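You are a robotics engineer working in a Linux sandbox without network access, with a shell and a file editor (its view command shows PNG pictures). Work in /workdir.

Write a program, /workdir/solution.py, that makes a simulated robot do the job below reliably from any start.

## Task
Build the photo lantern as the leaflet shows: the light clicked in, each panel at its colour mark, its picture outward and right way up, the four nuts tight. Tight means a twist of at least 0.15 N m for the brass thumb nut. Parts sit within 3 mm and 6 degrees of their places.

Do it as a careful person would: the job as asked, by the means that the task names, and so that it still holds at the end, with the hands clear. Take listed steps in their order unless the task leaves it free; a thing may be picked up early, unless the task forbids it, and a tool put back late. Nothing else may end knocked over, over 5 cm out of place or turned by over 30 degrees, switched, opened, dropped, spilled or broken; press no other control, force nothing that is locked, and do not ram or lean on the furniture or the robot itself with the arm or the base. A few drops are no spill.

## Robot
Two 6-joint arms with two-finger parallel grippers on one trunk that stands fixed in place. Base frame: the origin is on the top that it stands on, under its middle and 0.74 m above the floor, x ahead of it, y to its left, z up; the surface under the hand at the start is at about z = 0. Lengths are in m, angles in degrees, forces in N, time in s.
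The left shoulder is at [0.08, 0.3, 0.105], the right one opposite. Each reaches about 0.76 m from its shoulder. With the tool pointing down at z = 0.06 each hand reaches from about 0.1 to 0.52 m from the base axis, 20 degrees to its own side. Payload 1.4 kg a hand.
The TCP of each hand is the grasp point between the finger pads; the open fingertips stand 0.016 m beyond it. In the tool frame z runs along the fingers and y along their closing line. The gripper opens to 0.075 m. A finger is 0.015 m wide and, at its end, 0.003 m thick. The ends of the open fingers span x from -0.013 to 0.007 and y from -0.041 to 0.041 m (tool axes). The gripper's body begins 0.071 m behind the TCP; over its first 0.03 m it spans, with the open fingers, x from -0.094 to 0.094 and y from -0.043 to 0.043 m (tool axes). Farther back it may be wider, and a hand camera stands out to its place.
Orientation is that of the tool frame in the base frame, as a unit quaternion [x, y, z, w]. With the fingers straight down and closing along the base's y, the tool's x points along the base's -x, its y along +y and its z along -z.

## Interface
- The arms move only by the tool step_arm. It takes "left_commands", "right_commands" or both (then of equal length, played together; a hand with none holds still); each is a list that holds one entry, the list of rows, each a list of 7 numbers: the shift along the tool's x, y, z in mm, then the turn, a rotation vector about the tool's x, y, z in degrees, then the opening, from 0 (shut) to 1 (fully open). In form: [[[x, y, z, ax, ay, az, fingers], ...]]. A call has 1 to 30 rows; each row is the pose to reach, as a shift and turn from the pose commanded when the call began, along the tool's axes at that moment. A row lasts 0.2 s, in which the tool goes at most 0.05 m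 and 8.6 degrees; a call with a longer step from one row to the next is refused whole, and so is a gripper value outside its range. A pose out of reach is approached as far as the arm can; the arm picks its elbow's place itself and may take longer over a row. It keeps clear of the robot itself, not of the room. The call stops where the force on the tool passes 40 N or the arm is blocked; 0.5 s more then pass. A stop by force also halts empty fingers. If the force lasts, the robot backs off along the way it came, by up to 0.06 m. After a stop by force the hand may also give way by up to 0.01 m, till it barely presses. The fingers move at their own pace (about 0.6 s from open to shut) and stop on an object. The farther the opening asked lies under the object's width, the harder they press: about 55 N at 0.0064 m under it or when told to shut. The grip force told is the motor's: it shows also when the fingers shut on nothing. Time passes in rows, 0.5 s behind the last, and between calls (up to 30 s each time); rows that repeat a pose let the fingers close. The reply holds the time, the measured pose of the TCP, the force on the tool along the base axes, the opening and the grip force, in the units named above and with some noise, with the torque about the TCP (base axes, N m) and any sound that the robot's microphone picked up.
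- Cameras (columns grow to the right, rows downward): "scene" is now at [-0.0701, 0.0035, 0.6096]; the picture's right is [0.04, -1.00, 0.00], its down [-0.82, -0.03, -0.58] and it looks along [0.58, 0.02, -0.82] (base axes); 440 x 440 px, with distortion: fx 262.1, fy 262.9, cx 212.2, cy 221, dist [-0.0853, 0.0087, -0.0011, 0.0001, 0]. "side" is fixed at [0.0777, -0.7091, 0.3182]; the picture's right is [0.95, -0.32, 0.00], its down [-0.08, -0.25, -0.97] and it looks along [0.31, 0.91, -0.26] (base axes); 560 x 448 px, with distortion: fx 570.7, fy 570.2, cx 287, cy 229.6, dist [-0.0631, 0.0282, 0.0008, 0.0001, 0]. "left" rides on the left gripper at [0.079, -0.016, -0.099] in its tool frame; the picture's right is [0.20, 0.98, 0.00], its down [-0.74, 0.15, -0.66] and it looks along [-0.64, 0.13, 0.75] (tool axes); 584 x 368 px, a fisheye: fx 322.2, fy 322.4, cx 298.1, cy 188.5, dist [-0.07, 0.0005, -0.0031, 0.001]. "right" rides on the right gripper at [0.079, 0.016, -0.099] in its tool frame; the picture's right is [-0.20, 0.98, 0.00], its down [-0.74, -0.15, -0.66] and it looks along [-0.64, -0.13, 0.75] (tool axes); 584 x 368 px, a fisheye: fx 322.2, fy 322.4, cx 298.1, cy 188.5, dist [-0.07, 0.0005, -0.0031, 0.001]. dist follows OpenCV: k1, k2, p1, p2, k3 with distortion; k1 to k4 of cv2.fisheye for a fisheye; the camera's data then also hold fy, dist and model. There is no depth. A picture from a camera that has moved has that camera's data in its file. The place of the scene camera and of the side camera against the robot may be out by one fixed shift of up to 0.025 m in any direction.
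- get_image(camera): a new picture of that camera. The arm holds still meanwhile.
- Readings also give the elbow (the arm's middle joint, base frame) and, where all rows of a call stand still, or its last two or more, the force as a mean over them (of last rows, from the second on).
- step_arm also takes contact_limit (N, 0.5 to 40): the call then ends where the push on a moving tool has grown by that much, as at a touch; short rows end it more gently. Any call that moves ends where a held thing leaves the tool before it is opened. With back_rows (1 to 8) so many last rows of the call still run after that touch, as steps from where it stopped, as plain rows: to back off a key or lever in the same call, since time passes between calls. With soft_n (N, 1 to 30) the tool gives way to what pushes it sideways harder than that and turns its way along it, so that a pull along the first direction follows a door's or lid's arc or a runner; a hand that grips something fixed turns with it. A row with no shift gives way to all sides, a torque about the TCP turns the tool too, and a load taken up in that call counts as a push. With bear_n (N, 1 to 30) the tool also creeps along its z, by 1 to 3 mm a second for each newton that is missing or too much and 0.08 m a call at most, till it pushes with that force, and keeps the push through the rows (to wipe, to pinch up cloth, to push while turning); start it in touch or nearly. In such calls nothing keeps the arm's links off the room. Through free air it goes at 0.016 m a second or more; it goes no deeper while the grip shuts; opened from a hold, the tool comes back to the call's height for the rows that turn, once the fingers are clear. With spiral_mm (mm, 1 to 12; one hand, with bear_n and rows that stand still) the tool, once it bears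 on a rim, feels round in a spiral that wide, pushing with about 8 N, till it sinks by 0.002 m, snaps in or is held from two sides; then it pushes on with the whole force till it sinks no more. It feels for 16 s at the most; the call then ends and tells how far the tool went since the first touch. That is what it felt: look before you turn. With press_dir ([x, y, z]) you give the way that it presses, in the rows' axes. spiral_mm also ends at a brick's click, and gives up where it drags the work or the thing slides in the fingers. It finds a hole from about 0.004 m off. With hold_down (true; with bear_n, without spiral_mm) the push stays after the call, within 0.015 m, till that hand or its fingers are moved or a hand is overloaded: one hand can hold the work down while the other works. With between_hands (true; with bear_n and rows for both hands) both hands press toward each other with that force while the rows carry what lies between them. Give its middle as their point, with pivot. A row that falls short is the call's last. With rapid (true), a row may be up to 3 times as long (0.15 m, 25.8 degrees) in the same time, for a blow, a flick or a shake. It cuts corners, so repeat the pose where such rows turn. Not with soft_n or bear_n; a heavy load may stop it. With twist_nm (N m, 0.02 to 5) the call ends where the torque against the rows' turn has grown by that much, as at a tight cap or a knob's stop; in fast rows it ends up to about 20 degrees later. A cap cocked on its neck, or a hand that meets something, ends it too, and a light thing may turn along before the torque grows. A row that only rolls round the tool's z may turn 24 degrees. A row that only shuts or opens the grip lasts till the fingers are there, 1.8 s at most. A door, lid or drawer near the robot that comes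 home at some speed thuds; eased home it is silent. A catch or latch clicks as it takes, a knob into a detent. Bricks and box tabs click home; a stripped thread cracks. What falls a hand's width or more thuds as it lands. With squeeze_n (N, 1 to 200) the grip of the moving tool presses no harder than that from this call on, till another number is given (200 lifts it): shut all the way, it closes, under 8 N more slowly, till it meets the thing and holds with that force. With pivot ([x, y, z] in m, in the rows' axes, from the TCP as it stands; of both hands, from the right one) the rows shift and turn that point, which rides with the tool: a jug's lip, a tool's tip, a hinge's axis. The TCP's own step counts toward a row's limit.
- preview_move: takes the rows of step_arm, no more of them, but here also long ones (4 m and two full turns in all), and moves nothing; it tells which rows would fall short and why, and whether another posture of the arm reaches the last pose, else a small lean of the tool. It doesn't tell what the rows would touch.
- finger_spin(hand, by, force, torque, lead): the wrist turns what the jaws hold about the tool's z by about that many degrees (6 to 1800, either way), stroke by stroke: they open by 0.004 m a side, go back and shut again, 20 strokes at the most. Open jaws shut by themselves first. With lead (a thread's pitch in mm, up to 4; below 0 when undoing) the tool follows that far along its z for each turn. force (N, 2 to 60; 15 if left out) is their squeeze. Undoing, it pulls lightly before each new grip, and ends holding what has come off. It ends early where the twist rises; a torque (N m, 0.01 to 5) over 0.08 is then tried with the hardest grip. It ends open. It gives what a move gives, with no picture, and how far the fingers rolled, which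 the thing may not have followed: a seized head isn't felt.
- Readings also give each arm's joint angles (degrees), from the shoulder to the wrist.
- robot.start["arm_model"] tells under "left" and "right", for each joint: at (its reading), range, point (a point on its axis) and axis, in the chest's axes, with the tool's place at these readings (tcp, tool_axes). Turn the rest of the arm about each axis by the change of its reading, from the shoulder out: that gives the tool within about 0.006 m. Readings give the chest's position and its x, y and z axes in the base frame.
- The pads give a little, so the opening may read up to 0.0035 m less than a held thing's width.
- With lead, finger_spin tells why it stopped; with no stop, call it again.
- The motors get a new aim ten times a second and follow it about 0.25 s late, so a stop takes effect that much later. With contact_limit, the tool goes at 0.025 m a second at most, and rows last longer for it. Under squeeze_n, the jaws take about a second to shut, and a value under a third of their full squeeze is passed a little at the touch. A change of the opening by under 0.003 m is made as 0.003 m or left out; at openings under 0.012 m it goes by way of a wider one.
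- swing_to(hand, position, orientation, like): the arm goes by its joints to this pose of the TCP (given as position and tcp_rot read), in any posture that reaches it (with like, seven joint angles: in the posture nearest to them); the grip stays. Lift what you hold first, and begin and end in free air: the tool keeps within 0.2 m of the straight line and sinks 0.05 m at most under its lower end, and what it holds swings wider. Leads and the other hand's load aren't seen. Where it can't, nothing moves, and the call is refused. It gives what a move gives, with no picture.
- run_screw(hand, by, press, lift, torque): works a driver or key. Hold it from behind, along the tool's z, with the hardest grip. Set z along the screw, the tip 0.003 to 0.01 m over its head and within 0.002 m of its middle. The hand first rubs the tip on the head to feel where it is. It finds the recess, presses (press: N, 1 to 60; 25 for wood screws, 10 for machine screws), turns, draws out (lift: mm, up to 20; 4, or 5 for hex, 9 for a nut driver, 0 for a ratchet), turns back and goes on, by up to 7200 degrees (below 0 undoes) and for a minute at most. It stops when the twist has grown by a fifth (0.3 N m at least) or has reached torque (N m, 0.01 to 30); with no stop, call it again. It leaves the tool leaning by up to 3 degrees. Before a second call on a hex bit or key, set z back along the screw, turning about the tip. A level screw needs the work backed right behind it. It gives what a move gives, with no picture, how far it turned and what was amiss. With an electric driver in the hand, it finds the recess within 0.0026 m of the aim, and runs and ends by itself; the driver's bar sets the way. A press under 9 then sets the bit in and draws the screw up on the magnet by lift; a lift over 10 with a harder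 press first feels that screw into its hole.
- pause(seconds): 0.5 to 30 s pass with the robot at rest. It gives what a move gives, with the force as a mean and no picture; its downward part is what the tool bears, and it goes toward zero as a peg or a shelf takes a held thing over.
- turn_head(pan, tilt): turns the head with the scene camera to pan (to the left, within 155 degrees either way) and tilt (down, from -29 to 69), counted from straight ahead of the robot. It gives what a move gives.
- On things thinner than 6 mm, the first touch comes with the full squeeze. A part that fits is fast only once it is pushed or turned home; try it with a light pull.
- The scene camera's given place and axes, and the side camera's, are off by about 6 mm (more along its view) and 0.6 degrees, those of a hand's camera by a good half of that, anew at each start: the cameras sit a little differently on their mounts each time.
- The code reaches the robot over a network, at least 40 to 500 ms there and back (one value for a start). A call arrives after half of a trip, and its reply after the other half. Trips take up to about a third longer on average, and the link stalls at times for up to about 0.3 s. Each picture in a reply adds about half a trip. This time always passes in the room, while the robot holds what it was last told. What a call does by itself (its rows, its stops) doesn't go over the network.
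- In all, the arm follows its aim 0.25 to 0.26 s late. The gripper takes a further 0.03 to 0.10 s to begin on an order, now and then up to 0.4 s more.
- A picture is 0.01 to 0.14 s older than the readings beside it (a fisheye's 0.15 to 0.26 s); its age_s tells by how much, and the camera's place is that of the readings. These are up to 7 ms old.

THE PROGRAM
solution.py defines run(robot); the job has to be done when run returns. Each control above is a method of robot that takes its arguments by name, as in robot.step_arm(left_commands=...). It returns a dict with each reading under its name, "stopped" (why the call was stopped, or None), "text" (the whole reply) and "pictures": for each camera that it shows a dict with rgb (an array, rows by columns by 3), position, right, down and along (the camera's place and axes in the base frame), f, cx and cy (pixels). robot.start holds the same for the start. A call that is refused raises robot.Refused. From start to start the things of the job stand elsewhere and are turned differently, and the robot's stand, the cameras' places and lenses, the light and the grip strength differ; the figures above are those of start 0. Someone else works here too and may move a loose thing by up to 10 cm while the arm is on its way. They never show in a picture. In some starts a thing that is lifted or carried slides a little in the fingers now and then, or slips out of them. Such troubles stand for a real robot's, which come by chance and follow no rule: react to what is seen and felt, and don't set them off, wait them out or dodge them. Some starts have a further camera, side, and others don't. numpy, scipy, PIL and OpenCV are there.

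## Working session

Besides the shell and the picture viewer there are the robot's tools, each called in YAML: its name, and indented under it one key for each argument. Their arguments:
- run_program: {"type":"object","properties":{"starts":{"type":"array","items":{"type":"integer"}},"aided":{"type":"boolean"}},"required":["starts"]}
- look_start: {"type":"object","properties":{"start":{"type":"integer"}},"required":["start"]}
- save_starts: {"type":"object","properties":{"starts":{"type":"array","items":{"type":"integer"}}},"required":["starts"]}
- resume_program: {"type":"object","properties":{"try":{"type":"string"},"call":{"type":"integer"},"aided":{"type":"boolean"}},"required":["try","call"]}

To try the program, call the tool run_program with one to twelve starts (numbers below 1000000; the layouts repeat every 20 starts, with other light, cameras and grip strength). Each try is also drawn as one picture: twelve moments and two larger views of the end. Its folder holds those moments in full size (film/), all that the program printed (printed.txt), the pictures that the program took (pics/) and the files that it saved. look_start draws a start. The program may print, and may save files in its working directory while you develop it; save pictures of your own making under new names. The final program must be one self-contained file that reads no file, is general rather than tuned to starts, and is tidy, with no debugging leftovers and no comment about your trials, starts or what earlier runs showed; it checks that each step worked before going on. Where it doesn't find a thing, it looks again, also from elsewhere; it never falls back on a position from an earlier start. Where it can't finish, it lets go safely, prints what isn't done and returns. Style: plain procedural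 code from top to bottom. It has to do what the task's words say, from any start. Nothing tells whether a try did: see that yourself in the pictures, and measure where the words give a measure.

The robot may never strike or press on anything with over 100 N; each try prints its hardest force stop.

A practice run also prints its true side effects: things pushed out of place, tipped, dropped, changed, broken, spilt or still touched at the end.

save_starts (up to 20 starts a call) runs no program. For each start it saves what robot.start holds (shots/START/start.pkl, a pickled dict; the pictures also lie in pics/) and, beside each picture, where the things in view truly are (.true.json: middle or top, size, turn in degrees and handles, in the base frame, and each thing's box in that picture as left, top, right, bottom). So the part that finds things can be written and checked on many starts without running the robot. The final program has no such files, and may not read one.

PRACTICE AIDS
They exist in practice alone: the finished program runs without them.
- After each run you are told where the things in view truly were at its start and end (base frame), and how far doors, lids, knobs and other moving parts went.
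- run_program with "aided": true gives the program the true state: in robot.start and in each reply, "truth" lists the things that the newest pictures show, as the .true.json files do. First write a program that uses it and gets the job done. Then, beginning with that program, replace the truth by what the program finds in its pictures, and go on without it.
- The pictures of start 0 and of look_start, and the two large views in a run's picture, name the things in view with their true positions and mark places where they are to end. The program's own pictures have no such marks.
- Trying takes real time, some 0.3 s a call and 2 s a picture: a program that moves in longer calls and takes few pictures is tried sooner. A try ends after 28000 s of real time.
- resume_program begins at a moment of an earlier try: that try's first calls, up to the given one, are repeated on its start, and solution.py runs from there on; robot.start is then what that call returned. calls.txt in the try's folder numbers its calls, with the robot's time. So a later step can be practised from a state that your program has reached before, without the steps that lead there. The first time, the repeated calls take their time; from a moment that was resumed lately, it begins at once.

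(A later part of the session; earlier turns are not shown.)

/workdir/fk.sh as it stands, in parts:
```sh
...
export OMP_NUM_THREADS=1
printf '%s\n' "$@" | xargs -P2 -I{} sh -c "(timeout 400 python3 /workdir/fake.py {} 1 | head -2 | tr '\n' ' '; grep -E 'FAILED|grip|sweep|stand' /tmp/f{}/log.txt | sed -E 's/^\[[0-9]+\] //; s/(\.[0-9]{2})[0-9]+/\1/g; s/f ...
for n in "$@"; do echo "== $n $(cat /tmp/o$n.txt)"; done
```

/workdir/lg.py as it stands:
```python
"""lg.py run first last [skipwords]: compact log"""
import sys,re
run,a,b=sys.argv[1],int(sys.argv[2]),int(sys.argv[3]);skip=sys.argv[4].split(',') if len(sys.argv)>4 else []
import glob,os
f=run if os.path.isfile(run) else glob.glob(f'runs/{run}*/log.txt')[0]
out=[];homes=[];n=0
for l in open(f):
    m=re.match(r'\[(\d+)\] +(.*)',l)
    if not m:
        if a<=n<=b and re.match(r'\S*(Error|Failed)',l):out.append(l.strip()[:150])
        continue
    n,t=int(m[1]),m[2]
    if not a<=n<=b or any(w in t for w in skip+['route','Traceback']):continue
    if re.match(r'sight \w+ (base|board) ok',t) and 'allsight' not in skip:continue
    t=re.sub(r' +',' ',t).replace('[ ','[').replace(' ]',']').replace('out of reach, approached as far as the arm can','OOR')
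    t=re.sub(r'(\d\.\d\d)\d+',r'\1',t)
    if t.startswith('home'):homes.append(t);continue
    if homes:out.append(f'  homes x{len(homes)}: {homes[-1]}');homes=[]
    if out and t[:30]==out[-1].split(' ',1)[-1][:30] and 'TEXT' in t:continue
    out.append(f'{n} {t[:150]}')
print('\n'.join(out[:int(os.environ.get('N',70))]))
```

```bash
cd /workdir; cat fake.py; tail -20 /tmp/f5/log.txt | cut -c1-200
```

```text
"""dry run of solution.py on an arm with plain deadband and static pictures (checks reach and syntax)"""
import sys,pickle,numpy as np,os,json
g={};exec(compile(open('/workdir/solution.py').read(),'solution.py','exec'),g)
st=pickle.load(open(f'/workdir/shots/{sys.argv[1]}/start.pkl','rb'))
os.makedirs('/tmp/f'+sys.argv[1]+'',exist_ok=True);os.chdir('/tmp/f'+sys.argv[1]+'');open('log.txt','w')
class R:
    start=st;Refused=ValueError
    def __init__(s): s.T={h:g['read_pose'](st,h) for h in g['HANDS']};s.op={h:.075 for h in s.T};s.t=0;s.w={};s.q={};s.a={};s.n=0
    def Q(s,h):
        if h not in s.q:s.q[h]=g['arms'][h]['at'].copy();s.a[h]=s.q[h].copy()
        return s.q[h]
    def rep(s):
        r=dict(stopped=None,text='click',time=s.t);s.n+=1
        for h in s.T:
            q=s.Q(h);T=g['chain'](h,q)[0]
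            r.update({h+'_position':T[:3,3]/1000,h+'_tcp_rot':g['Rotation'].from_matrix(T[:3,:3]).as_quat(),h+'_joint angles':np.insert(q,2,0),h+'_opening':s.op[h],h+'_contact_force':[0,0,0],h+'_gripper_force':0,h+'_ft_torque':[0,0,.5*(getattr(s,'fast',0)%16==15)]})
        return r
    def pause(s,**k):return s.rep()
    def step_arm(s,**k):
        s.fast=getattr(s,'fast',0)+bool(k.get('rapid'))
        for h in s.T:
            if h+'_commands' in k:
                s.last=h
                s.Q(h);rows=np.array(k[h+'_commands'][0]);s.t+=len(rows)*.2+.5
                for row in rows:
                    s.a[h]=g['solve'](h,lambda q:g['chain'](h,q)[0],s.T[h]@g['nudge'](row),s.a[h])[0]
                    s.q[h]=np.clip(s.q[h],s.a[h]-g['FRICTION'],s.a[h]+g['FRICTION'])
                    s.op[h]=row[6]*.075 if row[6]>0 else g['DBG'].get('width',0)/1000
                s.T[h]=s.T[h]@g['nudge'](rows[-1]);assert len(rows)<=30 and np.linalg.norm(np.diff(np.vstack([np.zeros(7),rows]),axis=0)[:,3:6],axis=1).max()<(25 if k.get('rapid') else 8.6)
        return s.rep()
    def get_image(s,camera):
        s.n+=1;p=dict(st['pictures'][camera])
        if camera=='scene':return dict(pictures={camera:p})
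        C=g['chain'](camera,s.Q(camera))[0]@g['arms'][camera]['mount']
        p.update(position=C[:3,3]/1000,right=C[:3,0],down=C[:3,1],along=C[:3,2]);return dict(pictures={camera:p})
st['truth']=json.load(open(f'/workdir/shots/{sys.argv[1]}/pics/000_scene.true.json'))['things']
b=[o for o in st['truth'] if o['name']=='lantern base'][0]['centre']
g['spot_base']=lambda p:True;g['sight']=lambda *a,**k:1.0;g['match']=lambda *a:(1.0,None);g['kit_in_scene']=lambda p:g['pose']((b[0]*1000,b[1]*1000,0));g['DBG']['fake']=True
pick=g['pick']
def p2(hand,name,G,width,*a,**k):g['DBG']['width']=width;return pick(hand,name,G,width,*a,**k)
g['pick']=p2
sv=g['spots_in']
def spots(pic,T,f,*a):
    r=sv(pic,T,f,*a)
    if f is not g['nut_score']:return r
    tr=[g['carry'](g['from_robot'](),np.array(o['centre'])*1000) for o in st['truth'] if 'nut' in o['name']]
    r=[x for x in r if min(np.hypot(*(x[:2]-t[:2])) for t in tr)<15];n=sum(k.startswith('nut') and g['place_of'](k)[2,3]>90 for k in g['things']);r.sort(key=lambda x:x[1]);return r[n:]
g['spots_in']=spots
r=R();g['run'](r);print('time',round(r.t),'calls',r.n);print(''.join(l for l in open('log.txt') if not any(w in l for w in('survey','  [',' [ ','stroke','scene','TEXT','home','lower','arrived','sank','held at','route','fingers','calibrated')) or 'grip' in l)[-int(sys.argv[2]) if len(sys.argv)>2 else -1200:])
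[218]    route left [0, 5] 0
[219]    TEXT ['click']
[220] FAILED the roof wasn't found
[220] Traceback (most recent call last):
  File "solution.py", line 2348, in run
    try: main(rec); log("FINISHED", DBG["time"])
         ~~~~^^^^^
  File "solution.py", line 2345, in main
    build(robot, [0] * 20)
    ~~~~~^^^^^^^^^^^^^^^^^
  File "solution.py", line 2295, in build
    do_step(name, loose, fit, *where)
    ~~~~~~~^^^^^^^^^^^^^^^^^^^^^^^^^^
  File "solution.py", line 2269, in do_step
    locate(name, loose)
    ~~~~~~^^^^^^^^^^^^^
  File "solution.py", line 1545, in locate
    raise Failed("the %s wasn't found" % name)
Failed: the roof wasn't found
```

run_program:
  starts: [5,15,0,2,1,4]
  aided: true

```text
start 5: the program ran to its end; ended at 955 s after 403 calls; force stops 0; side effects: none; picture: runs/017_start5/film.png
truly, at the start (base frame, m): lantern post middle [0.407, 0.18, 0.056], turned -90.0 degrees; red lantern panel middle [0.375, -0.23, 0.054], turned -90.0 degrees; lantern post middle [0.345, 0.18, 0.056], turned -90.0 degrees; yellow lantern panel middle [0.309, -0.122, 0.054], turned -90.0 degrees; lantern post middle [0.407, 0.25, 0.056], turned -90.0 degrees; green lantern panel middle [0.309, -0.23, 0.054], turned -90.0 degrees; lantern post middle [0.345, 0.25, 0.056], turned -90.0 degrees; blue lantern panel middle [0.375, -0.122, 0.054], turned -90.0 degrees; lantern roof middle [0.196, 0.325, 0.028], turned 110.0 degrees; lantern puck light middle [0.421, -0.014, 0.023], turned 124.0 degrees; brass thumb nut middle [0.217, -0.092, 0.019], turned -90.0 degrees; brass thumb nut middle [0.138, -0.119, 0.009], turned 81.0 degrees; brass thumb nut middle [0.155, -0.178, 0.011], turned -99.0 degrees; brass thumb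 nut middle [0.232, -0.251, 0.019], turned 46.0 degrees; lantern base middle [0.283, 0.03, 0.068], turned -90.0 degrees; lantern kit board middle [0.305, 0.03, 0.013], turned -90.0 degrees
truly, at the end (base frame, m): lantern post middle [0.238, 0.076, 0.068], turned 179.0 degrees; red lantern panel middle [0.374, -0.23, 0.054], turned -90.0 degrees; lantern post middle [0.328, 0.075, 0.067], turned -91.0 degrees; yellow lantern panel middle [0.308, -0.122, 0.054], turned -90.0 degrees; lantern post middle [0.238, -0.015, 0.068], turned 180.0 degrees; green lantern panel middle [0.308, -0.23, 0.054], turned -90.0 degrees; lantern post middle [0.328, -0.015, 0.067], turned 180.0 degrees; blue lantern panel middle [0.374, -0.122, 0.054], turned -90.0 degrees; lantern roof middle [0.282, 0.029, 0.131], turned 0.0 degrees; lantern puck light middle [0.421, -0.014, 0.023], turned 124.0 degrees; brass thumb nut middle [0.328, 0.075, 0.126], turned -137.0 degrees; brass thumb nut middle [0.138, -0.119, 0.009], turned 81.0 degrees; brass thumb nut middle [0.155, -0.178, 0.011], turned -99.0 degrees; brass thumb nut middle [0.328, -0.015, 0.126], turned 62.0 degrees; lantern base middle [0.283, 0.03, 0.068], turned -90.0 degrees; lantern kit board middle [0.305, 0.03, 0.013], turned -90.0 degrees
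ENDED Failed('the right arm was stopped: out of reach')

start 15: the program ran to its end; ended at 1616 s after 673 calls; force stops 0; side effects: none; picture: runs/017_start15/film.png
truly, at the start (base frame, m): lantern post middle [0.457, 0.13, 0.056], turned -90.0 degrees; red lantern panel middle [0.425, -0.28, 0.054], turned -90.0 degrees; lantern post middle [0.395, 0.13, 0.056], turned -90.0 degrees; yellow lantern panel middle [0.359, -0.172, 0.054], turned -90.0 degrees; lantern post middle [0.457, 0.2, 0.056], turned -90.0 degrees; green lantern panel middle [0.359, -0.28, 0.054], turned -90.0 degrees; lantern post middle [0.395, 0.2, 0.056], turned -90.0 degrees; blue lantern panel middle [0.425, -0.172, 0.054], turned -90.0 degrees; lantern roof middle [0.224, 0.226, 0.028], turned -179.0 degrees; lantern puck light middle [0.468, 0.007, 0.023], turned 25.0 degrees; brass thumb nut middle [0.25, -0.114, 0.019], turned -70.0 degrees; brass thumb nut middle [0.221, -0.166, 0.019], turned -19.0 degrees; brass thumb nut middle [0.253, -0.26, 0.019], turned 31.0 degrees; brass thumb nut middle [0.242, -0.378, 0.009], turned 95.0 degrees; lantern kit board middle [0.355, -0.02, 0.013], turned -90.0 degrees; lantern base middle [0.333, -0.02, 0.068], turned -90.0 degrees
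truly, at the end (base frame, m): lantern post middle [0.288, 0.025, 0.067], turned 180.0 degrees; red lantern panel middle [0.424, -0.28, 0.054], turned -90.0 degrees; lantern post middle [0.377, 0.024, 0.067], turned -90.0 degrees; yellow lantern panel middle [0.358, -0.172, 0.054], turned -90.0 degrees; lantern post middle [0.288, -0.065, 0.067], turned 180.0 degrees; green lantern panel middle [0.358, -0.28, 0.054], turned -90.0 degrees; lantern post middle [0.377, -0.065, 0.067], turned -180.0 degrees; blue lantern panel middle [0.424, -0.172, 0.054], turned -90.0 degrees; lantern roof middle [0.333, -0.02, 0.131], turned 90.0 degrees; lantern puck light middle [0.468, 0.007, 0.023], turned 25.0 degrees; brass thumb nut middle [0.378, 0.025, 0.126], turned -76.0 degrees; brass thumb nut middle [0.288, -0.065, 0.126], turned -41.0 degrees; brass thumb nut middle [0.378, -0.065, 0.126], turned 51.0 degrees; brass thumb nut middle [0.288, 0.025, 0.126], turned -94.0 degrees; lantern base middle [0.333, -0.02, 0.068], turned -90.0 degrees; lantern kit board middle [0.355, -0.02, 0.013], turned -90.0 degrees

start 0: the program ran to its end; ended at 1030 s after 538 calls; force stops 0; side effects: none; picture: runs/017_start0/film.png
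truly, at the start (base frame, m): lantern post middle [0.457, 0.18, 0.056], turned -90.0 degrees; red lantern panel middle [0.425, -0.23, 0.054], turned -90.0 degrees; lantern post middle [0.395, 0.18, 0.056], turned -90.0 degrees; yellow lantern panel middle [0.359, -0.122, 0.054], turned -90.0 degrees; lantern post middle [0.457, 0.25, 0.056], turned -90.0 degrees; green lantern panel middle [0.359, -0.23, 0.054], turned -90.0 degrees; lantern post middle [0.395, 0.25, 0.056], turned -90.0 degrees; blue lantern panel middle [0.425, -0.122, 0.054], turned -90.0 degrees; lantern roof middle [0.274, 0.211, 0.028], turned -46.0 degrees; lantern puck light middle [0.469, 0.067, 0.023], turned -5.0 degrees; brass thumb nut middle [0.205, -0.065, 0.011], turned 93.0 degrees; brass thumb nut middle [0.226, -0.124, 0.019], turned -26.0 degrees; brass thumb nut middle [0.286, -0.185, 0.019], turned 178.0 degrees; brass thumb nut middle [0.267, -0.254, 0.019], turned -90.0 degrees; lantern base middle [0.333, 0.03, 0.068], turned -90.0 degrees; lantern kit board middle [0.355, 0.03, 0.013], turned -90.0 degrees
truly, at the end (base frame, m): lantern post middle [0.288, 0.076, 0.068], turned -90.0 degrees; red lantern panel middle [0.288, 0.031, 0.069], turned -90.0 degrees; lantern post middle [0.378, 0.075, 0.067], turned -90.0 degrees; yellow lantern panel middle [0.333, -0.015, 0.069], turned 0.0 degrees; lantern post middle [0.288, -0.014, 0.068], turned 180.0 degrees; green lantern panel middle [0.377, 0.031, 0.069], turned 90.0 degrees; lantern post middle [0.378, -0.015, 0.068], turned 179.0 degrees; blue lantern panel middle [0.333, 0.076, 0.069], turned 180.0 degrees; lantern roof middle [0.333, 0.03, 0.131], turned -90.0 degrees; lantern puck light middle [0.333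, 0.03, 0.038], turned -76.0 degrees; brass thumb nut middle [0.205, -0.065, 0.011], turned 93.0 degrees; brass thumb nut middle [0.226, -0.124, 0.019], turned -26.0 degrees; brass thumb nut middle [0.378, 0.075, 0.126], turned 150.0 degrees; brass thumb nut middle [0.267, -0.254, 0.019], turned -90.0 degrees; lantern base middle [0.333, 0.03, 0.068], turned -90.0 degrees; lantern kit board middle [0.355, 0.03, 0.013], turned -90.0 degrees
ENDED Failed('the right arm was stopped: out of reach')

start 2: the program ran to its end; ended at 360 s after 229 calls; force stops 0; side effects: lp panel3 is still touched; lp post0 is still touched; picture: runs/017_start2/film.png
truly, at the start (base frame, m): lantern post middle [0.457, 0.23, 0.056], turned -90.0 degrees; red lantern panel middle [0.425, -0.18, 0.054], turned -90.0 degrees; lantern post middle [0.395, 0.23, 0.056], turned -90.0 degrees; yellow lantern panel middle [0.359, -0.072, 0.054], turned -90.0 degrees; lantern post middle [0.457, 0.3, 0.056], turned -90.0 degrees; green lantern panel middle [0.359, -0.18, 0.054], turned -90.0 degrees; lantern post middle [0.395, 0.3, 0.056], turned -90.0 degrees; blue lantern panel middle [0.425, -0.072, 0.054], turned -90.0 degrees; lantern roof middle [0.251, 0.352, 0.028], turned 65.0 degrees; lantern puck light middle [0.436, 0.077, 0.023], turned -170.0 degrees; brass thumb nut middle [0.272, -0.008, 0.019], turned -105.0 degrees; brass thumb nut middle [0.228, -0.11, 0.019], turned 38.0 degrees; brass thumb nut middle [0.178, -0.151, 0.009], turned -3.0 degrees; brass thumb nut middle [0.267, -0.204, 0.019], turned -90.0 degrees; lantern base middle [0.333, 0.08, 0.068], turned -90.0 degrees; lantern kit board middle [0.355, 0.08, 0.013], turned -90.0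 degrees
truly, at the end (base frame, m): lantern post middle [0.288, 0.125, 0.068], turned -90.0 degrees; red lantern panel middle [0.425, -0.18, 0.054], turned -90.0 degrees; lantern post middle [0.378, 0.125, 0.068], turned -91.0 degrees; yellow lantern panel middle [0.359, -0.072, 0.054], turned -90.0 degrees; lantern post middle [0.288, 0.035, 0.068], turned 180.0 degrees; green lantern panel middle [0.359, -0.18, 0.054], turned -90.0 degrees; lantern post middle [0.378, 0.035, 0.068], turned -90.0 degrees; blue lantern panel middle [0.333, 0.125, 0.073], turned -180.0 degrees; lantern roof middle [0.251, 0.352, 0.028], turned 65.0 degrees; lantern puck light middle [0.333, 0.08, 0.038], turned 161.0 degrees; brass thumb nut middle [0.272, -0.008, 0.019], turned -105.0 degrees; brass thumb nut middle [0.228, -0.11, 0.019], turned 38.0 degrees; brass thumb nut middle [0.178, -0.151, 0.009], turned -3.0 degrees; brass thumb nut middle [0.267, -0.204, 0.019], turned -90.0 degrees; lantern base middle [0.333, 0.08, 0.068], turned -90.0 degrees; lantern kit board middle [0.355, 0.08, 0.013], turned -90.0 degrees
ENDED TypeError("can't multiply sequence by non-int of type 'numpy.float64'")

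start 1: the program ran to its end; ended at 252 s after 126 calls; force stops 0; side effects: lp post1 is still touched; picture: runs/017_start1/film.png
truly, at the start (base frame, m): lantern post middle [0.407, 0.18, 0.056], turned -90.0 degrees; red lantern panel middle [0.375, -0.23, 0.054], turned -90.0 degrees; lantern post middle [0.345, 0.18, 0.056], turned -90.0 degrees; yellow lantern panel middle [0.309, -0.122, 0.054], turned -90.0 degrees; lantern post middle [0.407, 0.25, 0.056], turned -90.0 degrees; green lantern panel middle [0.309, -0.23, 0.054], turned -90.0 degrees; lantern post middle [0.345, 0.25, 0.056], turned -90.0 degrees; blue lantern panel middle [0.375, -0.122, 0.054], turned -90.0 degrees; lantern roof middle [0.239, 0.308, 0.028], turned -66.0 degrees; lantern puck light middle [0.393, -0.022, 0.023], turned -101.0 degrees; brass thumb nut middle [0.232, -0.075, 0.019], turned 100.0 degrees; brass thumb nut middle [0.209, -0.173, 0.019], turned 111.0 degrees; brass thumb nut middle [0.129, -0.197, 0.009], turned 71.0 degrees; brass thumb nut middle [0.217, -0.254, 0.019], turned -90.0 degrees; lantern base middle [0.283, 0.03, 0.068], turned -90.0 degrees; lantern kit board middle [0.305, 0.03, 0.013], turned -90.0 degrees
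truly, at the end (base frame, m): lantern post middle [0.407, 0.18, 0.056], turned -90.0 degrees; red lantern panel middle [0.375, -0.23, 0.054], turned -90.0 degrees; lantern post middle [0.329, 0.075, 0.073], turned -91.0 degrees; yellow lantern panel middle [0.309, -0.122, 0.054], turned -90.0 degrees; lantern post middle [0.407, 0.25, 0.056], turned -90.0 degrees; green lantern panel middle [0.309, -0.23, 0.054], turned -90.0 degrees; lantern post middle [0.328, -0.016, 0.068], turned 179.0 degrees; blue lantern panel middle [0.375, -0.122, 0.054], turned -90.0 degrees; lantern roof middle [0.239, 0.308, 0.028], turned -66.0 degrees; lantern puck light middle [0.283, 0.03, 0.038], turned -71.0 degrees; brass thumb nut middle [0.232, -0.075, 0.019], turned 100.0 degrees; brass thumb nut middle [0.209, -0.173, 0.019], turned 111.0 degrees; brass thumb nut middle [0.129, -0.197, 0.009], turned 71.0 degrees; brass thumb nut middle [0.217, -0.254, 0.019], turned -90.0 degrees; lantern base middle [0.283, 0.03, 0.068], turned -90.0 degrees; lantern kit board middle [0.305, 0.03, 0.013], turned -90.0 degrees
ENDED TypeError("can't multiply sequence by non-int of type 'numpy.float64'")

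start 4: the program ran to its end; ended at 1799 s after 748 calls; force stops 0; side effects: none; picture: runs/017_start4/film.png
truly, at the start (base frame, m): lantern post middle [0.457, 0.13, 0.056], turned -90.0 degrees; red lantern panel middle [0.425, -0.28, 0.054], turned -90.0 degrees; lantern post middle [0.395, 0.13, 0.056], turned -90.0 degrees; yellow lantern panel middle [0.359, -0.172, 0.054], turned -90.0 degrees; lantern post middle [0.457, 0.2, 0.056], turned -90.0 degrees; green lantern panel middle [0.359, -0.28, 0.054], turned -90.0 degrees; lantern post middle [0.395, 0.2, 0.056], turned -90.0 degrees; blue lantern panel middle [0.425, -0.172, 0.054], turned -90.0 degrees; lantern roof middle [0.293, 0.128, 0.028], turned -95.0 degrees; lantern puck light middle [0.452, -0.092, 0.023], turned -6.0 degrees; brass thumb nut middle [0.223, -0.118, 0.019], turned -180.0 degrees; brass thumb nut middle [0.267, -0.196, 0.019], turned -90.0 degrees; brass thumb nut middle [0.191, -0.218, 0.009], turned 80.0 degrees; brass thumb nut middle [0.278, -0.287, 0.019], turned -70.0 degrees; lantern kit board middle [0.355, -0.02, 0.013], turned -90.0 degrees; lantern base middle [0.333, -0.02, 0.068], turned -90.0 degrees
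truly, at the end (base frame, m): lantern post middle [0.288, 0.026, 0.067], turned 180.0 degrees; red lantern panel middle [0.288, -0.019, 0.069], turned -90.0 degrees; lantern post middle [0.378, 0.025, 0.067], turned -90.0 degrees; yellow lantern panel middle [0.332, -0.066, 0.069], turned -1.0 degrees; lantern post middle [0.287, -0.065, 0.067], turned 180.0 degrees; green lantern panel middle [0.377, -0.021, 0.069], turned 90.0 degrees; lantern post middle [0.378, -0.065, 0.067], turned 180.0 degrees; blue lantern panel middle [0.332, 0.025, 0.069], turned 179.0 degrees; lantern roof middle [0.333, -0.02, 0.131], turned -90.0 degrees; brass thumb nut middle [0.288, -0.065, 0.126], turned 132.0 degrees; brass thumb nut middle [0.378, -0.065, 0.126], turned -121.0 degrees; brass thumb nut middle [0.288, 0.025, 0.126], turned 37.0 degrees; brass thumb nut middle [0.378, 0.025, 0.126], turned -45.0 degrees; lantern base middle [0.333, -0.02, 0.068], turned -90.0 degrees; lantern kit board middle [0.355, -0.02, 0.013], turned -90.0 degrees; orange club t-shirt middle [0.315, -0.634, 0.033], its own corners (two of the hem, then the upper outer ends) [[0.249, -0.637, 0.002], [0.306, -0.639, 0.001], [0.343, -0.733, 0.001], [0.258, -0.556, 0.006]], the middle of its top edge [0.397, -0.64, 0.002], 20% lying open
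```

```bash
cd /workdir; pkill -f "sleep 60"; for p in $(ps aux | grep -E "bash" | grep -v grep | awk '{print $2}'); do :; done; sed -n 30,44p /tmp/mon.txt | cut -c1-90; for s in 4 15 5 0 2 1; do echo == $s; grep -E "CHECKP" runs/017_start$s/log.txt | awk '{printf "%s:%s@%s ", $3,$1,$5} END {print $7,$8}'; grep -E "FAILED|MOVED|LOST" runs/017_start$s/log.txt | cut -c1-140; done
```

```text
    2 root      20   0       0      0      0 S   0.0   0.0   0:00.00 kthreadd
17:49
Mem:            3984         991        2560          13         659        2992
 5307 agent     20   0  566040 176268  59436 R  98.5   4.3   0:19.54 python3.13
 5316 agent     20   0  530580 140848  59320 R   4.9   3.5   0:20.12 python3.13
    1 root      10 -10   73852  19764   9928 S   0.0   0.5   0:31.91 process_a+
    2 root      20   0       0      0      0 S   0.0   0.0   0:00.00 kthreadd
17:50
Mem:            3984         961        2618          13         632        3023
  439 root      20   0   21656  15964   5560 S   5.0   0.4   0:43.42 python3.13
 5325 agent     20   0  549884 159520  58812 S   5.0   3.9   0:18.23 python3.13
    1 root      10 -10   73200  19112   9928 S   0.0   0.5   0:32.29 process_a+
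    2 root      20   0       0      0      0 S   0.0   0.0   0:00.00 kthreadd
17:51
Mem:            3984         890        2685          13         636        3094
== 4
kit:[23]@46.9 light:[67]@142.2 post1:[95]@204.1 post2:[123]@262.8 post0:[151]@317.8 post3:[179]@376.6 panel0:[222]@457.0 panel2:[281]@574.5 panel1:[322]@649.8 panel3:[375]@744.6 roof:[404]@807.8 nut0:[439]@875.2 nut0t:[489]@1025.7 nut1:[518]@1090.4 nut1t:[568]@1234.7 nut2:[612]@1375.3 nut2t:[652]@1543.0 nut3:[716]@1668.9 nut3t:[746]@1790.0 172 18:28
[577] FAILED the nut 2 wasn't where it had been
== 15
kit:[25]@50.6 post1:[63]@122.8 post2:[98]@192.0 post0:[128]@251.9 post3:[163]@324.5 roof:[198]@402.3 nut0:[347]@695.6 nut0t:[396]@841.4 nut1:[429]@913.9 nut1t:[483]@1093.3 nut2:[571]@1285.4 nut2t:[606]@1409.5 nut3:[641]@1489.2 nut3t:[671]@1607.0 115 18:23
[266] FAILED the nut 0 didn't go onto its rod
[317] FAILED the nut 0 didn't go onto its rod
== 5
kit:[23]@45.4 post1:[53]@101.3 post2:[84]@157.8 post0:[115]@215.8 post3:[147]@276.0 roof:[179]@341.3 nut0:[219]@424.2 nut0t:[277]@611.9 nut1:[318]@693.3 nut1t:[371]@864.8 58 18:08
[379] FAILED the right arm was stopped: out of reach
[387] FAILED the right arm was stopped: out of reach
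[395] FAILED the right arm was stopped: out of reach
[403] FAILED the right arm was stopped: out of reach
== 0
kit:[25]@45.4 light:[66]@123.8 post1:[99]@180.7 post2:[134]@242.6 post0:[165]@299.1 post3:[196]@357.8 panel0:[247]@443.7 panel2:[300]@535.7 panel1:[337]@602.1 panel3:[379]@678.2 roof:[411]@733.9 nut0:[445]@800.4 nut0t:[497]@946.8 83 18:10
[508] FAILED the right arm was stopped: out of reach
[518] FAILED the right arm was stopped: out of reach
[528] FAILED the right arm was stopped: out of reach
[538] FAILED the right arm was stopped: out of reach
== 2
kit:[23]@37.1 light:[68]@106.5 post1:[98]@152.8 post2:[128]@201.6 post0:[160]@252.0 post3:[190]@299.7 35 17:53
== 1
kit:[23]@45.6 light:[68]@132.1 post1:[99]@193.6 20 17:49
```

```bash
cd /workdir; N=120 python3 lg.py 017_start4 404 570 sight,retake,watch,CHECKP,survey,scene,lower,TEXT,route | cut -c1-170
```

```text
404 PLACED roof 0.82 [0.61 -0.72 0.02 0.01 0. 0.1]
410 inspect nut 0 [0.88 0. 0. 0. 0. 0. 0. 0. 0. 0. 0. 0. 0. 0. 0. 0. 0. 0. 0. 0.52 0. 0. 0. 0. 0.5 0.]
410 grip nut 0 1.0 right fingers [0.41 0.03 -0.91] [-4.87 -0.29 20.04]
416 arrived [-0.34 1.09 -0.28 0.16 0.16 -0.14]
417 held at [-2.51 1.1 7.37] gap 20.5 [-0.17 -0.01 0.]
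  homes x3: home 2 [0.25 0.5] z 1.6
432 sank [-0.02 -0.02 -3.24] [0.8 0.3 2.4]
439 PLACED nut 0 0.78 [-0.03 0.2 1.39 -0.27 0.17 0.]
446 sweep right [110.73 36.] [-19.27 36.] 4.52 [(0.13, -58.0, 0), ([0.33, -0.02], -90.0)]
447 stroke 0 tz 0.03 work -1.53 lag6 0.64 F [0.2 -3.8 -1.9] 21.8 gap 20.8 [-178.0]
448 stroke 1 tz 0.09 work -0.77 lag6 0.37 F [0.3 -2.6 -1.2] 19.7 gap 20.8 [51.0]
449 stroke 2 tz 0.02 work -1.18 lag6 0.24 F [0.7 -1.5 -0.7] 24.3 gap 20.8 [-84.0]
450 stroke 3 tz 0.04 work -1.15 lag6 0.18 F [0.4 0.3 1.3] 24.9 gap 21.1 [144.0]
451 height 3.62
452 stroke 4 tz 0.06 work -2.06 lag6 0.72 F [-0.2 -1.5 -0.9] 25.9 gap 21.6 [14.0]
453 stroke 5 tz 0.06 work -2.18 lag6 0.45 F [2.3 0.9 0.3] 30.4 gap 21.8 [-117.0]
454 stroke 6 tz 0.09 work -1.28 lag6 0.68 F [-1.5 -2.8 -0.3] 30.6 gap 22.1 [113.0]
455 stroke 7 tz 0.04 work -1.33 lag6 0.12 F [-0.7 -2.6 0.4] 31.0 gap 22.1 [-15.0]
456 height 2.30
457 stroke 8 tz 0.02 work -0.74 lag6 0.30 F [-0.4 -0.6 -0.4] 21.6 gap 20.8 [-133.0]
458 stroke 9 tz 0.04 work -0.19 lag6 0.28 F [-0.6 -2. -0.3] 20.1 gap 20.8 [95.0]
459 stroke 10 tz 0.08 work -3.07 lag6 0.69 F [-0.7 -0.5 2.9] 23.0 gap 20.8 [-39.0]
460 stroke 11 tz 0.01 work 0.37 lag6 0.17 F [1.4 3.4 1.2] 23.0 gap 20.8 [-173.0]
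461 nut not seen
461 height 1.15
462 stroke 12 tz -0.01 work -1.98 lag6 0.49 F [-0.1 1. 1.4] 23.9 gap 20.8 [51.0]
463 stroke 13 tz 0.06 work 0.18 lag6 0.16 F [-0.5 -4. -1.9] 22.4 gap 20.8 [-84.0]
464 stroke 14 tz 0.03 work -1.79 lag6 0.44 F [0.7 0.5 2.1] 23.8 gap 20.8 [141.0]
465 stroke 15 tz 0.07 work -1.71 lag6 0.68 F [0.6 -3.4 -1.4] 24.3 gap 21.1 [9.0]
466 height -0.04
467 stroke 16 tz 0.25 work -1.36 lag6 0.78 F [0.3 -2.8 -0.2] 25.3 gap 20.8 [-43.0]
468 height -0.25
473 stroke closed tz 0.0 work -0.09 lag6 0.10 F [0.2 0.1 -0.2] 21.9 gap 20.8 [-42.0]
474 stroke a1 tz 0.1 work -0.44 lag6 0.93 F [1.7 0.2 0.2] 21.6 gap 20.8 [-42.0]
475 stroke a2 tz 0.14 work -0.54 lag6 1.17 F [1. -0.1 1.4] 22.0 gap 20.8 [-43.0]
476 stroke a3 tz 0.17 work -0.68 lag6 1.43 F [1.5 0.6 -1.2] 22.2 gap 20.8 [-43.0]
477 stroke a4 tz 0.13 work -0.50 lag6 1.43 F [-0.2 -1.7 0.4] 22.3 gap 20.8 [-43.0]
478 stroke a6 tz 0.21 work -0.73 lag6 1.84 F [2.5 0.4 0.7] 22.4 gap 20.8 [-43.0]
479 stroke a8 tz 0.19 work -0.72 lag6 2.03 F [1.5 -0.2 1.] 23.3 gap 21.1 [-43.0]
480 stroke a10 tz 0.24 work -0.59 lag6 1.45 F [0.7 0.7 -0.3] 24.5 gap 21.3 [-44.0]
481 stroke a13 tz 0.26 work -0.35 lag6 1.42 F [1.8 1.3 0.] 25.8 gap 21.6 [-44.0]
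482 stroke a16 tz 0.18 work -0.33 lag6 1.31 F [1.8 0.2 -0.4] 26.8 gap 21.6 [-44.0]
483 stroke a20 tz 0.14 work -0.35 lag6 1.47 F [1.7 1. 1.3] 27.2 gap 21.8 [-45.0]
484 stroke a25 tz 0.1 work -0.12 lag6 0.85 F [1.5 -0.5 0.6] 28.0 gap 22.1 [-45.0]
485 stroke a32 tz 0.08 work -0.22 lag6 0.79 F [0.3 0.3 -0.1] 27.5 gap 21.8 [-45.0]
486 after -0.24 [(0.12, -45.0, 0), ([0.33, -0.02], -90.0)]
494 inspect nut 1 [0.95 0. 0. 0. 0. 0. 0. 0. 0. 0. 0. 0. 0. 0. 0. 0.5 0. 0. 0. 0. 0. 0. 0.52 0. 0. 0.]
494 grip nut 1 1.0 right fingers [0.36 0.18 -0.91] [-4.36 -2.19 20.04]
500 arrived [-0.44 -0.59 -0.6 -0.04 0.22 0.06]
501 held at [-2.08 -0.34 6.79] gap 20.5 [-0.03 -0.01 -0.]
  homes x3: home 2 [-0.09 -0.32] z 2.8
512 sank [0.17 -0.51 -3.61] [-1.4 -0.9 1.]
518 PLACED nut 1 0.74 [0.12 -0.69 1.49 0. 0.43 -0.]
525 sweep right [101.57 24.] [-28.43 24.] 4.59 [(0.13, -113.0, 0), (0.12, -45.0, 0), ([0.33, -0.02], -90.0)]
526 stroke 0 tz 0.02 work -0.30 lag6 0.11 F [-1. -2.5 0.6] 20.8 gap 20.8 [127.0, -45.0]
527 stroke 1 tz 0.05 work -0.14 lag6 0.24 F [-0.2 -2. -0.1] 20.3 gap 20.8 [-5.0, -45.0]
528 stroke 2 tz 0.05 work -0.66 lag6 0.53 F [0.6 0.6 0.9] 24.4 gap 20.8 [-140.0, -45.0]
529 stroke 3 tz 0.0 work -0.08 lag6 0.15 F [0.5 -1.8 0.2] 22.8 gap 20.8 [86.0, -45.0]
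530 height 3.55
531 stroke 4 tz 0.03 work -0.39 lag6 0.39 F [0.1 -1.3 0.3] 22.1 gap 20.8 [-49.0, -45.0]
532 stroke 5 tz 0.03 work -0.35 lag6 0.40 F [1.3 0.2 2.7] 22.7 gap 20.8 [176.0, -45.0]
533 stroke 6 tz 0.06 work -0.50 lag6 0.42 F [0.2 -0.9 1.2] 22.9 gap 20.8 [42.0, -45.0]
534 stroke 7 tz 0.04 work -0.61 lag6 0.54 F [0.8 -0.4 0.6] 22.9 gap 20.8 [-94.0, -45.0]
535 height 2.28
536 stroke 8 tz 0.03 work -0.33 lag6 0.44 F [1.5 -0.2 0.6] 23.6 gap 20.8 [131.0, -45.0]
537 stroke 9 tz 0.01 work -0.44 lag6 0.75 F [0.3 -0.6 1.1] 23.3 gap 20.8 [-4.0, -45.0]
538 stroke 10 tz 0.01 work -0.57 lag6 0.63 F [-0.6 -1.5 0.1] 22.8 gap 20.8 [-138.0, -45.0]
539 stroke 11 tz 0.03 work -0.43 lag6 0.64 F [0.1 -1.3 0.2] 23.4 gap 20.8 [86.0, -44.0]
540 height 0.98
541 stroke 12 tz 0.05 work -0.64 lag6 0.47 F [0.8 -0.6 0.] 22.0 gap 20.8 [-49.0, -44.0]
542 stroke 13 tz 0.01 work -0.38 lag6 0.53 F [-0.7 -2.6 0.6] 23.2 gap 20.8 [176.0, -44.0]
543 stroke 14 tz 0.03 work -0.08 lag6 0.29 F [-1.3 -2.5 -0.4] 23.8 gap 20.8 [40.0, -44.0]
544 stroke 15 tz 0.3 work -0.95 lag6 1.91 F [-0.6 -2.4 -0.1] 23.0 gap 20.8 [-92.0, -44.0]
546 height -0.03
551 stroke closed tz 0.08 work -0.05 lag6 0.30 F [-0.4 -0.3 0.1] 52.9 gap 20.8 [-92.0, -44.0]
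552 stroke a1 tz 0.11 work -0.25 lag6 1.15 F [-0.1 -0.3 -0.6] 53.4 gap 20.8 [-92.0, -44.0]
553 stroke a2 tz 0.19 work -0.39 lag6 1.75 F [0.4 0.5 0.4] 53.3 gap 20.8 [-93.0, -45.0]
554 stroke a3 tz 0.21 work -0.50 lag6 2.02 F [0.9 -0.1 0.1] 52.6 gap 20.8 [-93.0, -45.0]
555 stroke a4 tz 0.21 work -0.58 lag6 2.28 F [1.5 0.2 0.2] 52.8 gap 20.8 [-94.0, -45.0]
556 stroke a6 tz 0.28 work -0.51 lag6 2.37 F [2.3 0.7 0.5] 52.8 gap 20.8 [-96.0, -45.0]
557 stroke a8 tz 0.28 work -0.51 lag6 2.24 F [1.7 -0.2 0.8] 53.2 gap 20.8 [-98.0, -45.0]
558 stroke a10 tz 0.3 work -0.59 lag6 2.48 F [0.7 0.1 -0.1] 53.1 gap 20.8 [-100.0, -45.0]
559 stroke a13 tz 0.33 work -0.49 lag6 2.71 F [0.2 0.1 0.8] 53.3 gap 20.8 [-103.0, -45.0]
560 stroke a16 tz 0.43 work -0.50 lag6 2.94 F [1.7 0.8 0.1] 52.7 gap 20.8 [-105.0, -45.0]
561 stroke a20 tz 0.39 work -0.52 lag6 3.00 F [1.4 -0.4 0.7] 52.8 gap 20.8 [-109.0, -45.0]
562 stroke a25 tz 0.44 work -0.55 lag6 3.35 F [1.2 -1.1 0.6] 52.9 gap 20.8 [-114.0, -45.0]
563 stroke a32 tz 0.48 work -0.58 lag6 3.62 F [0.5 -2.2 -0.6] 53.1 gap 20.8 [-120.0, -45.0]
565 nut not seen
565 after -0.01 [(0.12, -121.0, 0), (0.12, -45.0, 0), ([0.33, -0.02], -90.0)]
```

```bash
cd /workdir; for s in 15 5 0; do echo == $s; grep -E "stroke (a2|a4|a8|a13|a20|a32|closed)|after|sweep|heard" runs/017_start$s/log.txt | sed -E 's/ +/ /g; s/work \S+ //' | cut -c1-130; done; for s in 4 15 5 0; do grep -B2 -A0 -E "stroke closed" runs/017_start$s/log.txt | grep -v sight | head -0;  grep -E "stroke [0-9]+ tz" runs/017_start$s/log.txt | awk '{printf "%s ", $5} END {print ""}'; done
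```

```text
== 15
[355] sweep right [111.25 24. ] [-18.75 24. ] 4.682638752974341 [(0.131, -102.0, 0), ([0.333, -0.02], -90.0)]
[380] stroke closed tz 0.05 lag6 0.31 F [ 0.4 -0.4 -0.1] 22.5 gap 21.5 [-75.0]
[382] stroke a2 tz 0.12 lag6 1.36 F [-0.2 0.2 0.2] 22.8 gap 21.5 [-75.0]
[384] stroke a4 tz 0.15 lag6 1.62 F [ 0.1 -0.4 -0.2] 23.9 gap 21.7 [-75.0]
[386] stroke a8 tz 0.16 lag6 1.52 F [-0.1 0.2 -0.2] 24.1 gap 22.0 [-76.0]
[388] stroke a13 tz 0.2 lag6 0.98 F [-0.6 -1.8 -0.2] 24.5 gap 22.0 [-76.0]
[390] stroke a20 tz 0.06 lag6 0.87 F [-0.8 -0.2 -0.3] 24.1 gap 21.7 [-76.0]
[391] stroke a25 tz 0.03 lag6 0.62 F [ 0.4 0. -1.3] 22.4 gap 21.5 [-76.0]
[392] stroke a32 tz 0.0 lag6 0.13 F [ 0.8 -1.2 -0.3] 17.9 gap 20.9 [-76.0]
[393] after -0.12604177493162183 [(0.126, -76.0, 0), ([0.333, -0.02], -90.0)]
[437] sweep right [112.05 24. ] [-37.95 24. ] 4.77128809108217 [(0.126, -76.0, 0), (0.131, 39.0, 0), ([0.333, -0.02], -90.0)]
[467] stroke closed tz 0.09 lag6 0.03 F [0.5 0.2 0.4] 58.9 gap 21.5 [-77.0, 55.0]
[469] stroke a2 tz 0.26 lag6 1.54 F [1.5 0.4 1.5] 59.1 gap 21.5 [-77.0, 54.0]
[471] stroke a4 tz 0.28 lag6 2.12 F [1.2 0.1 0.1] 59.5 gap 21.5 [-77.0, 54.0]
[473] stroke a8 tz 0.32 lag6 1.91 F [ 0.6 -0.1 1.8] 58.6 gap 21.7 [-77.0, 52.0]
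[475] stroke a13 tz 0.29 lag6 1.66 F [ 1. -0.1 0.6] 59.2 gap 21.7 [-77.0, 51.0]
[477] stroke a20 tz 0.17 lag6 0.81 F [ 2.6 1.1 -0.1] 58.9 gap 21.5 [-77.0, 51.0]
[478] stroke a25 tz 0.04 lag6 0.41 F [0.2 0.2 0.5] 58.9 gap 21.2 [-77.0, 50.0]
[479] stroke a32 tz 0.09 lag6 0.82 F [ 0. -1. -0.3] 59.1 gap 20.3 [-77.0, 50.0]
[480] after -0.43118518153490015 [(0.126, -77.0, 0), (0.126, 50.0, 0), ([0.333, -0.02], -90.0)]
[580] sweep left [24.12 24. ] [-125.88 24. ] 4.4129005326177975 [(0.126, -76.0, 0), (0.126, 51.0, 0), (0.131, -110.0, 0), ([0.333,
[649] sweep right [121.63 24. ] [-28.37 24. ] 4.681673480692652 [(0.126, -76.0, 0), (0.131, -58.0, 0), (0.126, 51.0, 0), (0.126, -
== 5
[226] sweep right [119.78 36. ] [-10.22 36. ] 4.6125296767232555 [(0.131, -139.0, 0), ([0.283, 0.03], -90.0)]
[261] stroke closed tz 0.02 lag6 0.01 F [ 1.6 1. -0.8] 32.6 gap 21.7 [-136.0]
[263] stroke a2 tz 0.05 lag6 0.29 F [-0.8 -1.3 0.3] 32.7 gap 21.4 [-136.0]
[265] stroke a4 tz 0.04 lag6 0.52 F [ 1.4 1.4 -0.3] 31.5 gap 21.4 [-136.0]
[267] stroke a8 tz 0.0 lag6 0.52 F [0.3 0.1 0.4] 29.8 gap 21.1 [-136.0]
[269] stroke a13 tz 0.11 lag6 0.83 F [ 0.5 -0.7 0.3] 28.5 gap 20.8 [-136.0]
[271] stroke a20 tz 0.31 lag6 2.01 F [1.6 0.7 0.7] 29.9 gap 20.8 [-136.0]
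[272] stroke a25 tz 0.32 lag6 1.67 F [1.6 0.3 0. ] 31.6 gap 21.4 [-137.0]
[273] stroke a32 tz 0.2 lag6 1.36 F [ 0.9 -0.1 -0.4] 34.4 gap 21.7 [-137.0]
[274] after -0.41485199411198437 [(0.126, -137.0, 0), ([0.283, 0.03], -90.0)]
[325] sweep right [112.17 24. ] [-27.83 24. ] 4.664811505394695 [(0.126, -137.0, 0), (0.131, 65.0, 0), ([0.283, 0.03], -90.0)]
[355] stroke closed tz 0.0 lag6 0.00 F [-1.3 0.5 0.6] 59.2 gap 21.7 [-137.0, 69.0]
[357] stroke a2 tz 0.16 lag6 1.41 F [ 0.3 -0.3 0. ] 58.5 gap 21.7 [-137.0, 69.0]
[359] stroke a4 tz 0.22 lag6 1.81 F [ 0. -0.3 -0.6] 59.4 gap 21.7 [-137.0, 69.0]
[361] stroke a8 tz 0.14 lag6 1.02 F [ 1.1 0. -0.6] 59.0 gap 21.4 [-137.0, 69.0]
[363] stroke a13 tz 0.06 lag6 0.59 F [ 0.5 -0.2 0.5] 58.9 gap 21.1 [-137.0, 68.0]
[365] stroke a20 tz 0.06 lag6 0.92 F [ 0.4 0.8 -0.3] 59.2 gap 20.5 [-137.0, 68.0]
[366] stroke a25 tz 0.35 lag6 2.64 F [0.9 0.3 0.6] 59.1 gap 20.1 [-137.0, 68.0]
[367] stroke a32 tz 0.44 lag6 3.08 F [ 0.4 -0.7 -0.4] 58.7 gap 20.1 [-137.0, 62.0]
[368] after -0.5350934913858225 [(0.126, -137.0, 0), (0.126, 62.0, 0), ([0.283, 0.03], -90.0)]
== 0
[60] TEXT ['heard: snap']
[454] sweep right [115.25 42. ] [-14.75 42. ] 4.568843093896035 [(0.131, 158.0, 0), ([0.333, 0.03], -90.0)]
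[481] stroke closed tz 0.11 lag6 0.35 F [1.1 0.7 0.5] 26.7 gap 21.2 [151.0]
[483] stroke a2 tz 0.13 lag6 1.71 F [ 1.2 -1.7 1.5] 27.0 gap 21.5 [151.0]
[485] stroke a4 tz 0.16 lag6 1.89 F [ 1.7 -1.1 0.2] 27.7 gap 21.5 [151.0]
[487] stroke a8 tz 0.17 lag6 1.63 F [1.5 1.4 0.6] 28.9 gap 21.7 [150.0]
[489] stroke a13 tz 0.18 lag6 1.76 F [ 0.4 -1. 0.6] 29.6 gap 22.0 [150.0]
[491] stroke a20 tz 0.14 lag6 1.44 F [2.2 0.8 0.5] 30.5 gap 22.0 [150.0]
[492] stroke a25 tz 0.08 lag6 1.16 F [ 2.2 0.6 -0.2] 29.0 gap 21.7 [150.0]
[493] stroke a32 tz 0.02 lag6 0.79 F [ 0.9 -0.5 0. ] 25.2 gap 21.2 [150.0]
[494] after -0.415359054980712 [(0.126, 150.0, 0), ([0.333, 0.03], -90.0)]
0.03 0.09 0.02 0.04 0.06 0.06 0.09 0.04 0.02 0.04 0.08 0.01 -0.01 0.06 0.03 0.07 0.25 0.02 0.05 0.05 0.0 0.03 0.03 0.06 0.04 0.03 0.01 0.01 0.03 0.05 0.01 0.03 0.3 0.02 0.02 0.02 0.07 0.02 0.02 0.05 0.0 0.06 0.06 0.05 0.04 0.03 0.02 0.04 0.04 0.12 0.17 0.16 0.14 0.2 0.18 0.2 0.22 0.05 0.03 0.03 0.06 0.01 0.07 0.01 0.06 0.06 0.05 0.06 0.03 0.05 0.04 0.19 0.42 
0.02 0.01 0.07 0.1 0.0 0.06 0.04 0.03 0.06 0.04 0.06 -0.02 0.02 0.02 0.04 0.27 0.04 0.01 0.06 0.05 0.01 0.08 0.06 0.04 0.04 0.05 0.01 0.01 0.03 0.05 0.1 0.12 0.07 0.12 0.14 0.11 0.04 0.04 0.04 0.02 0.05 -0.03 0.03 0.05 0.07 0.04 -0.02 0.03 0.04 0.04 0.26 0.07 0.0 0.05 0.04 0.03 0.06 0.04 0.05 0.02 0.01 0.03 0.07 0.05 0.05 0.26 
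0.04 0.06 0.05 0.05 0.04 0.06 0.1 0.07 0.03 0.03 0.04 0.01 0.05 0.08 0.04 0.11 0.07 0.05 0.06 0.11 0.08 0.09 0.12 0.11 0.04 0.06 0.02 0.03 0.03 -0.01 0.03 0.01 0.06 0.05 0.0 0.04 0.05 0.04 0.02 0.0 0.16 0.16 0.15 0.17 
0.03 0.02 0.07 0.03 0.06 -0.01 0.07 0.07 0.04 0.03 0.02 0.02 0.05 0.03 0.06 0.04 0.31 
```

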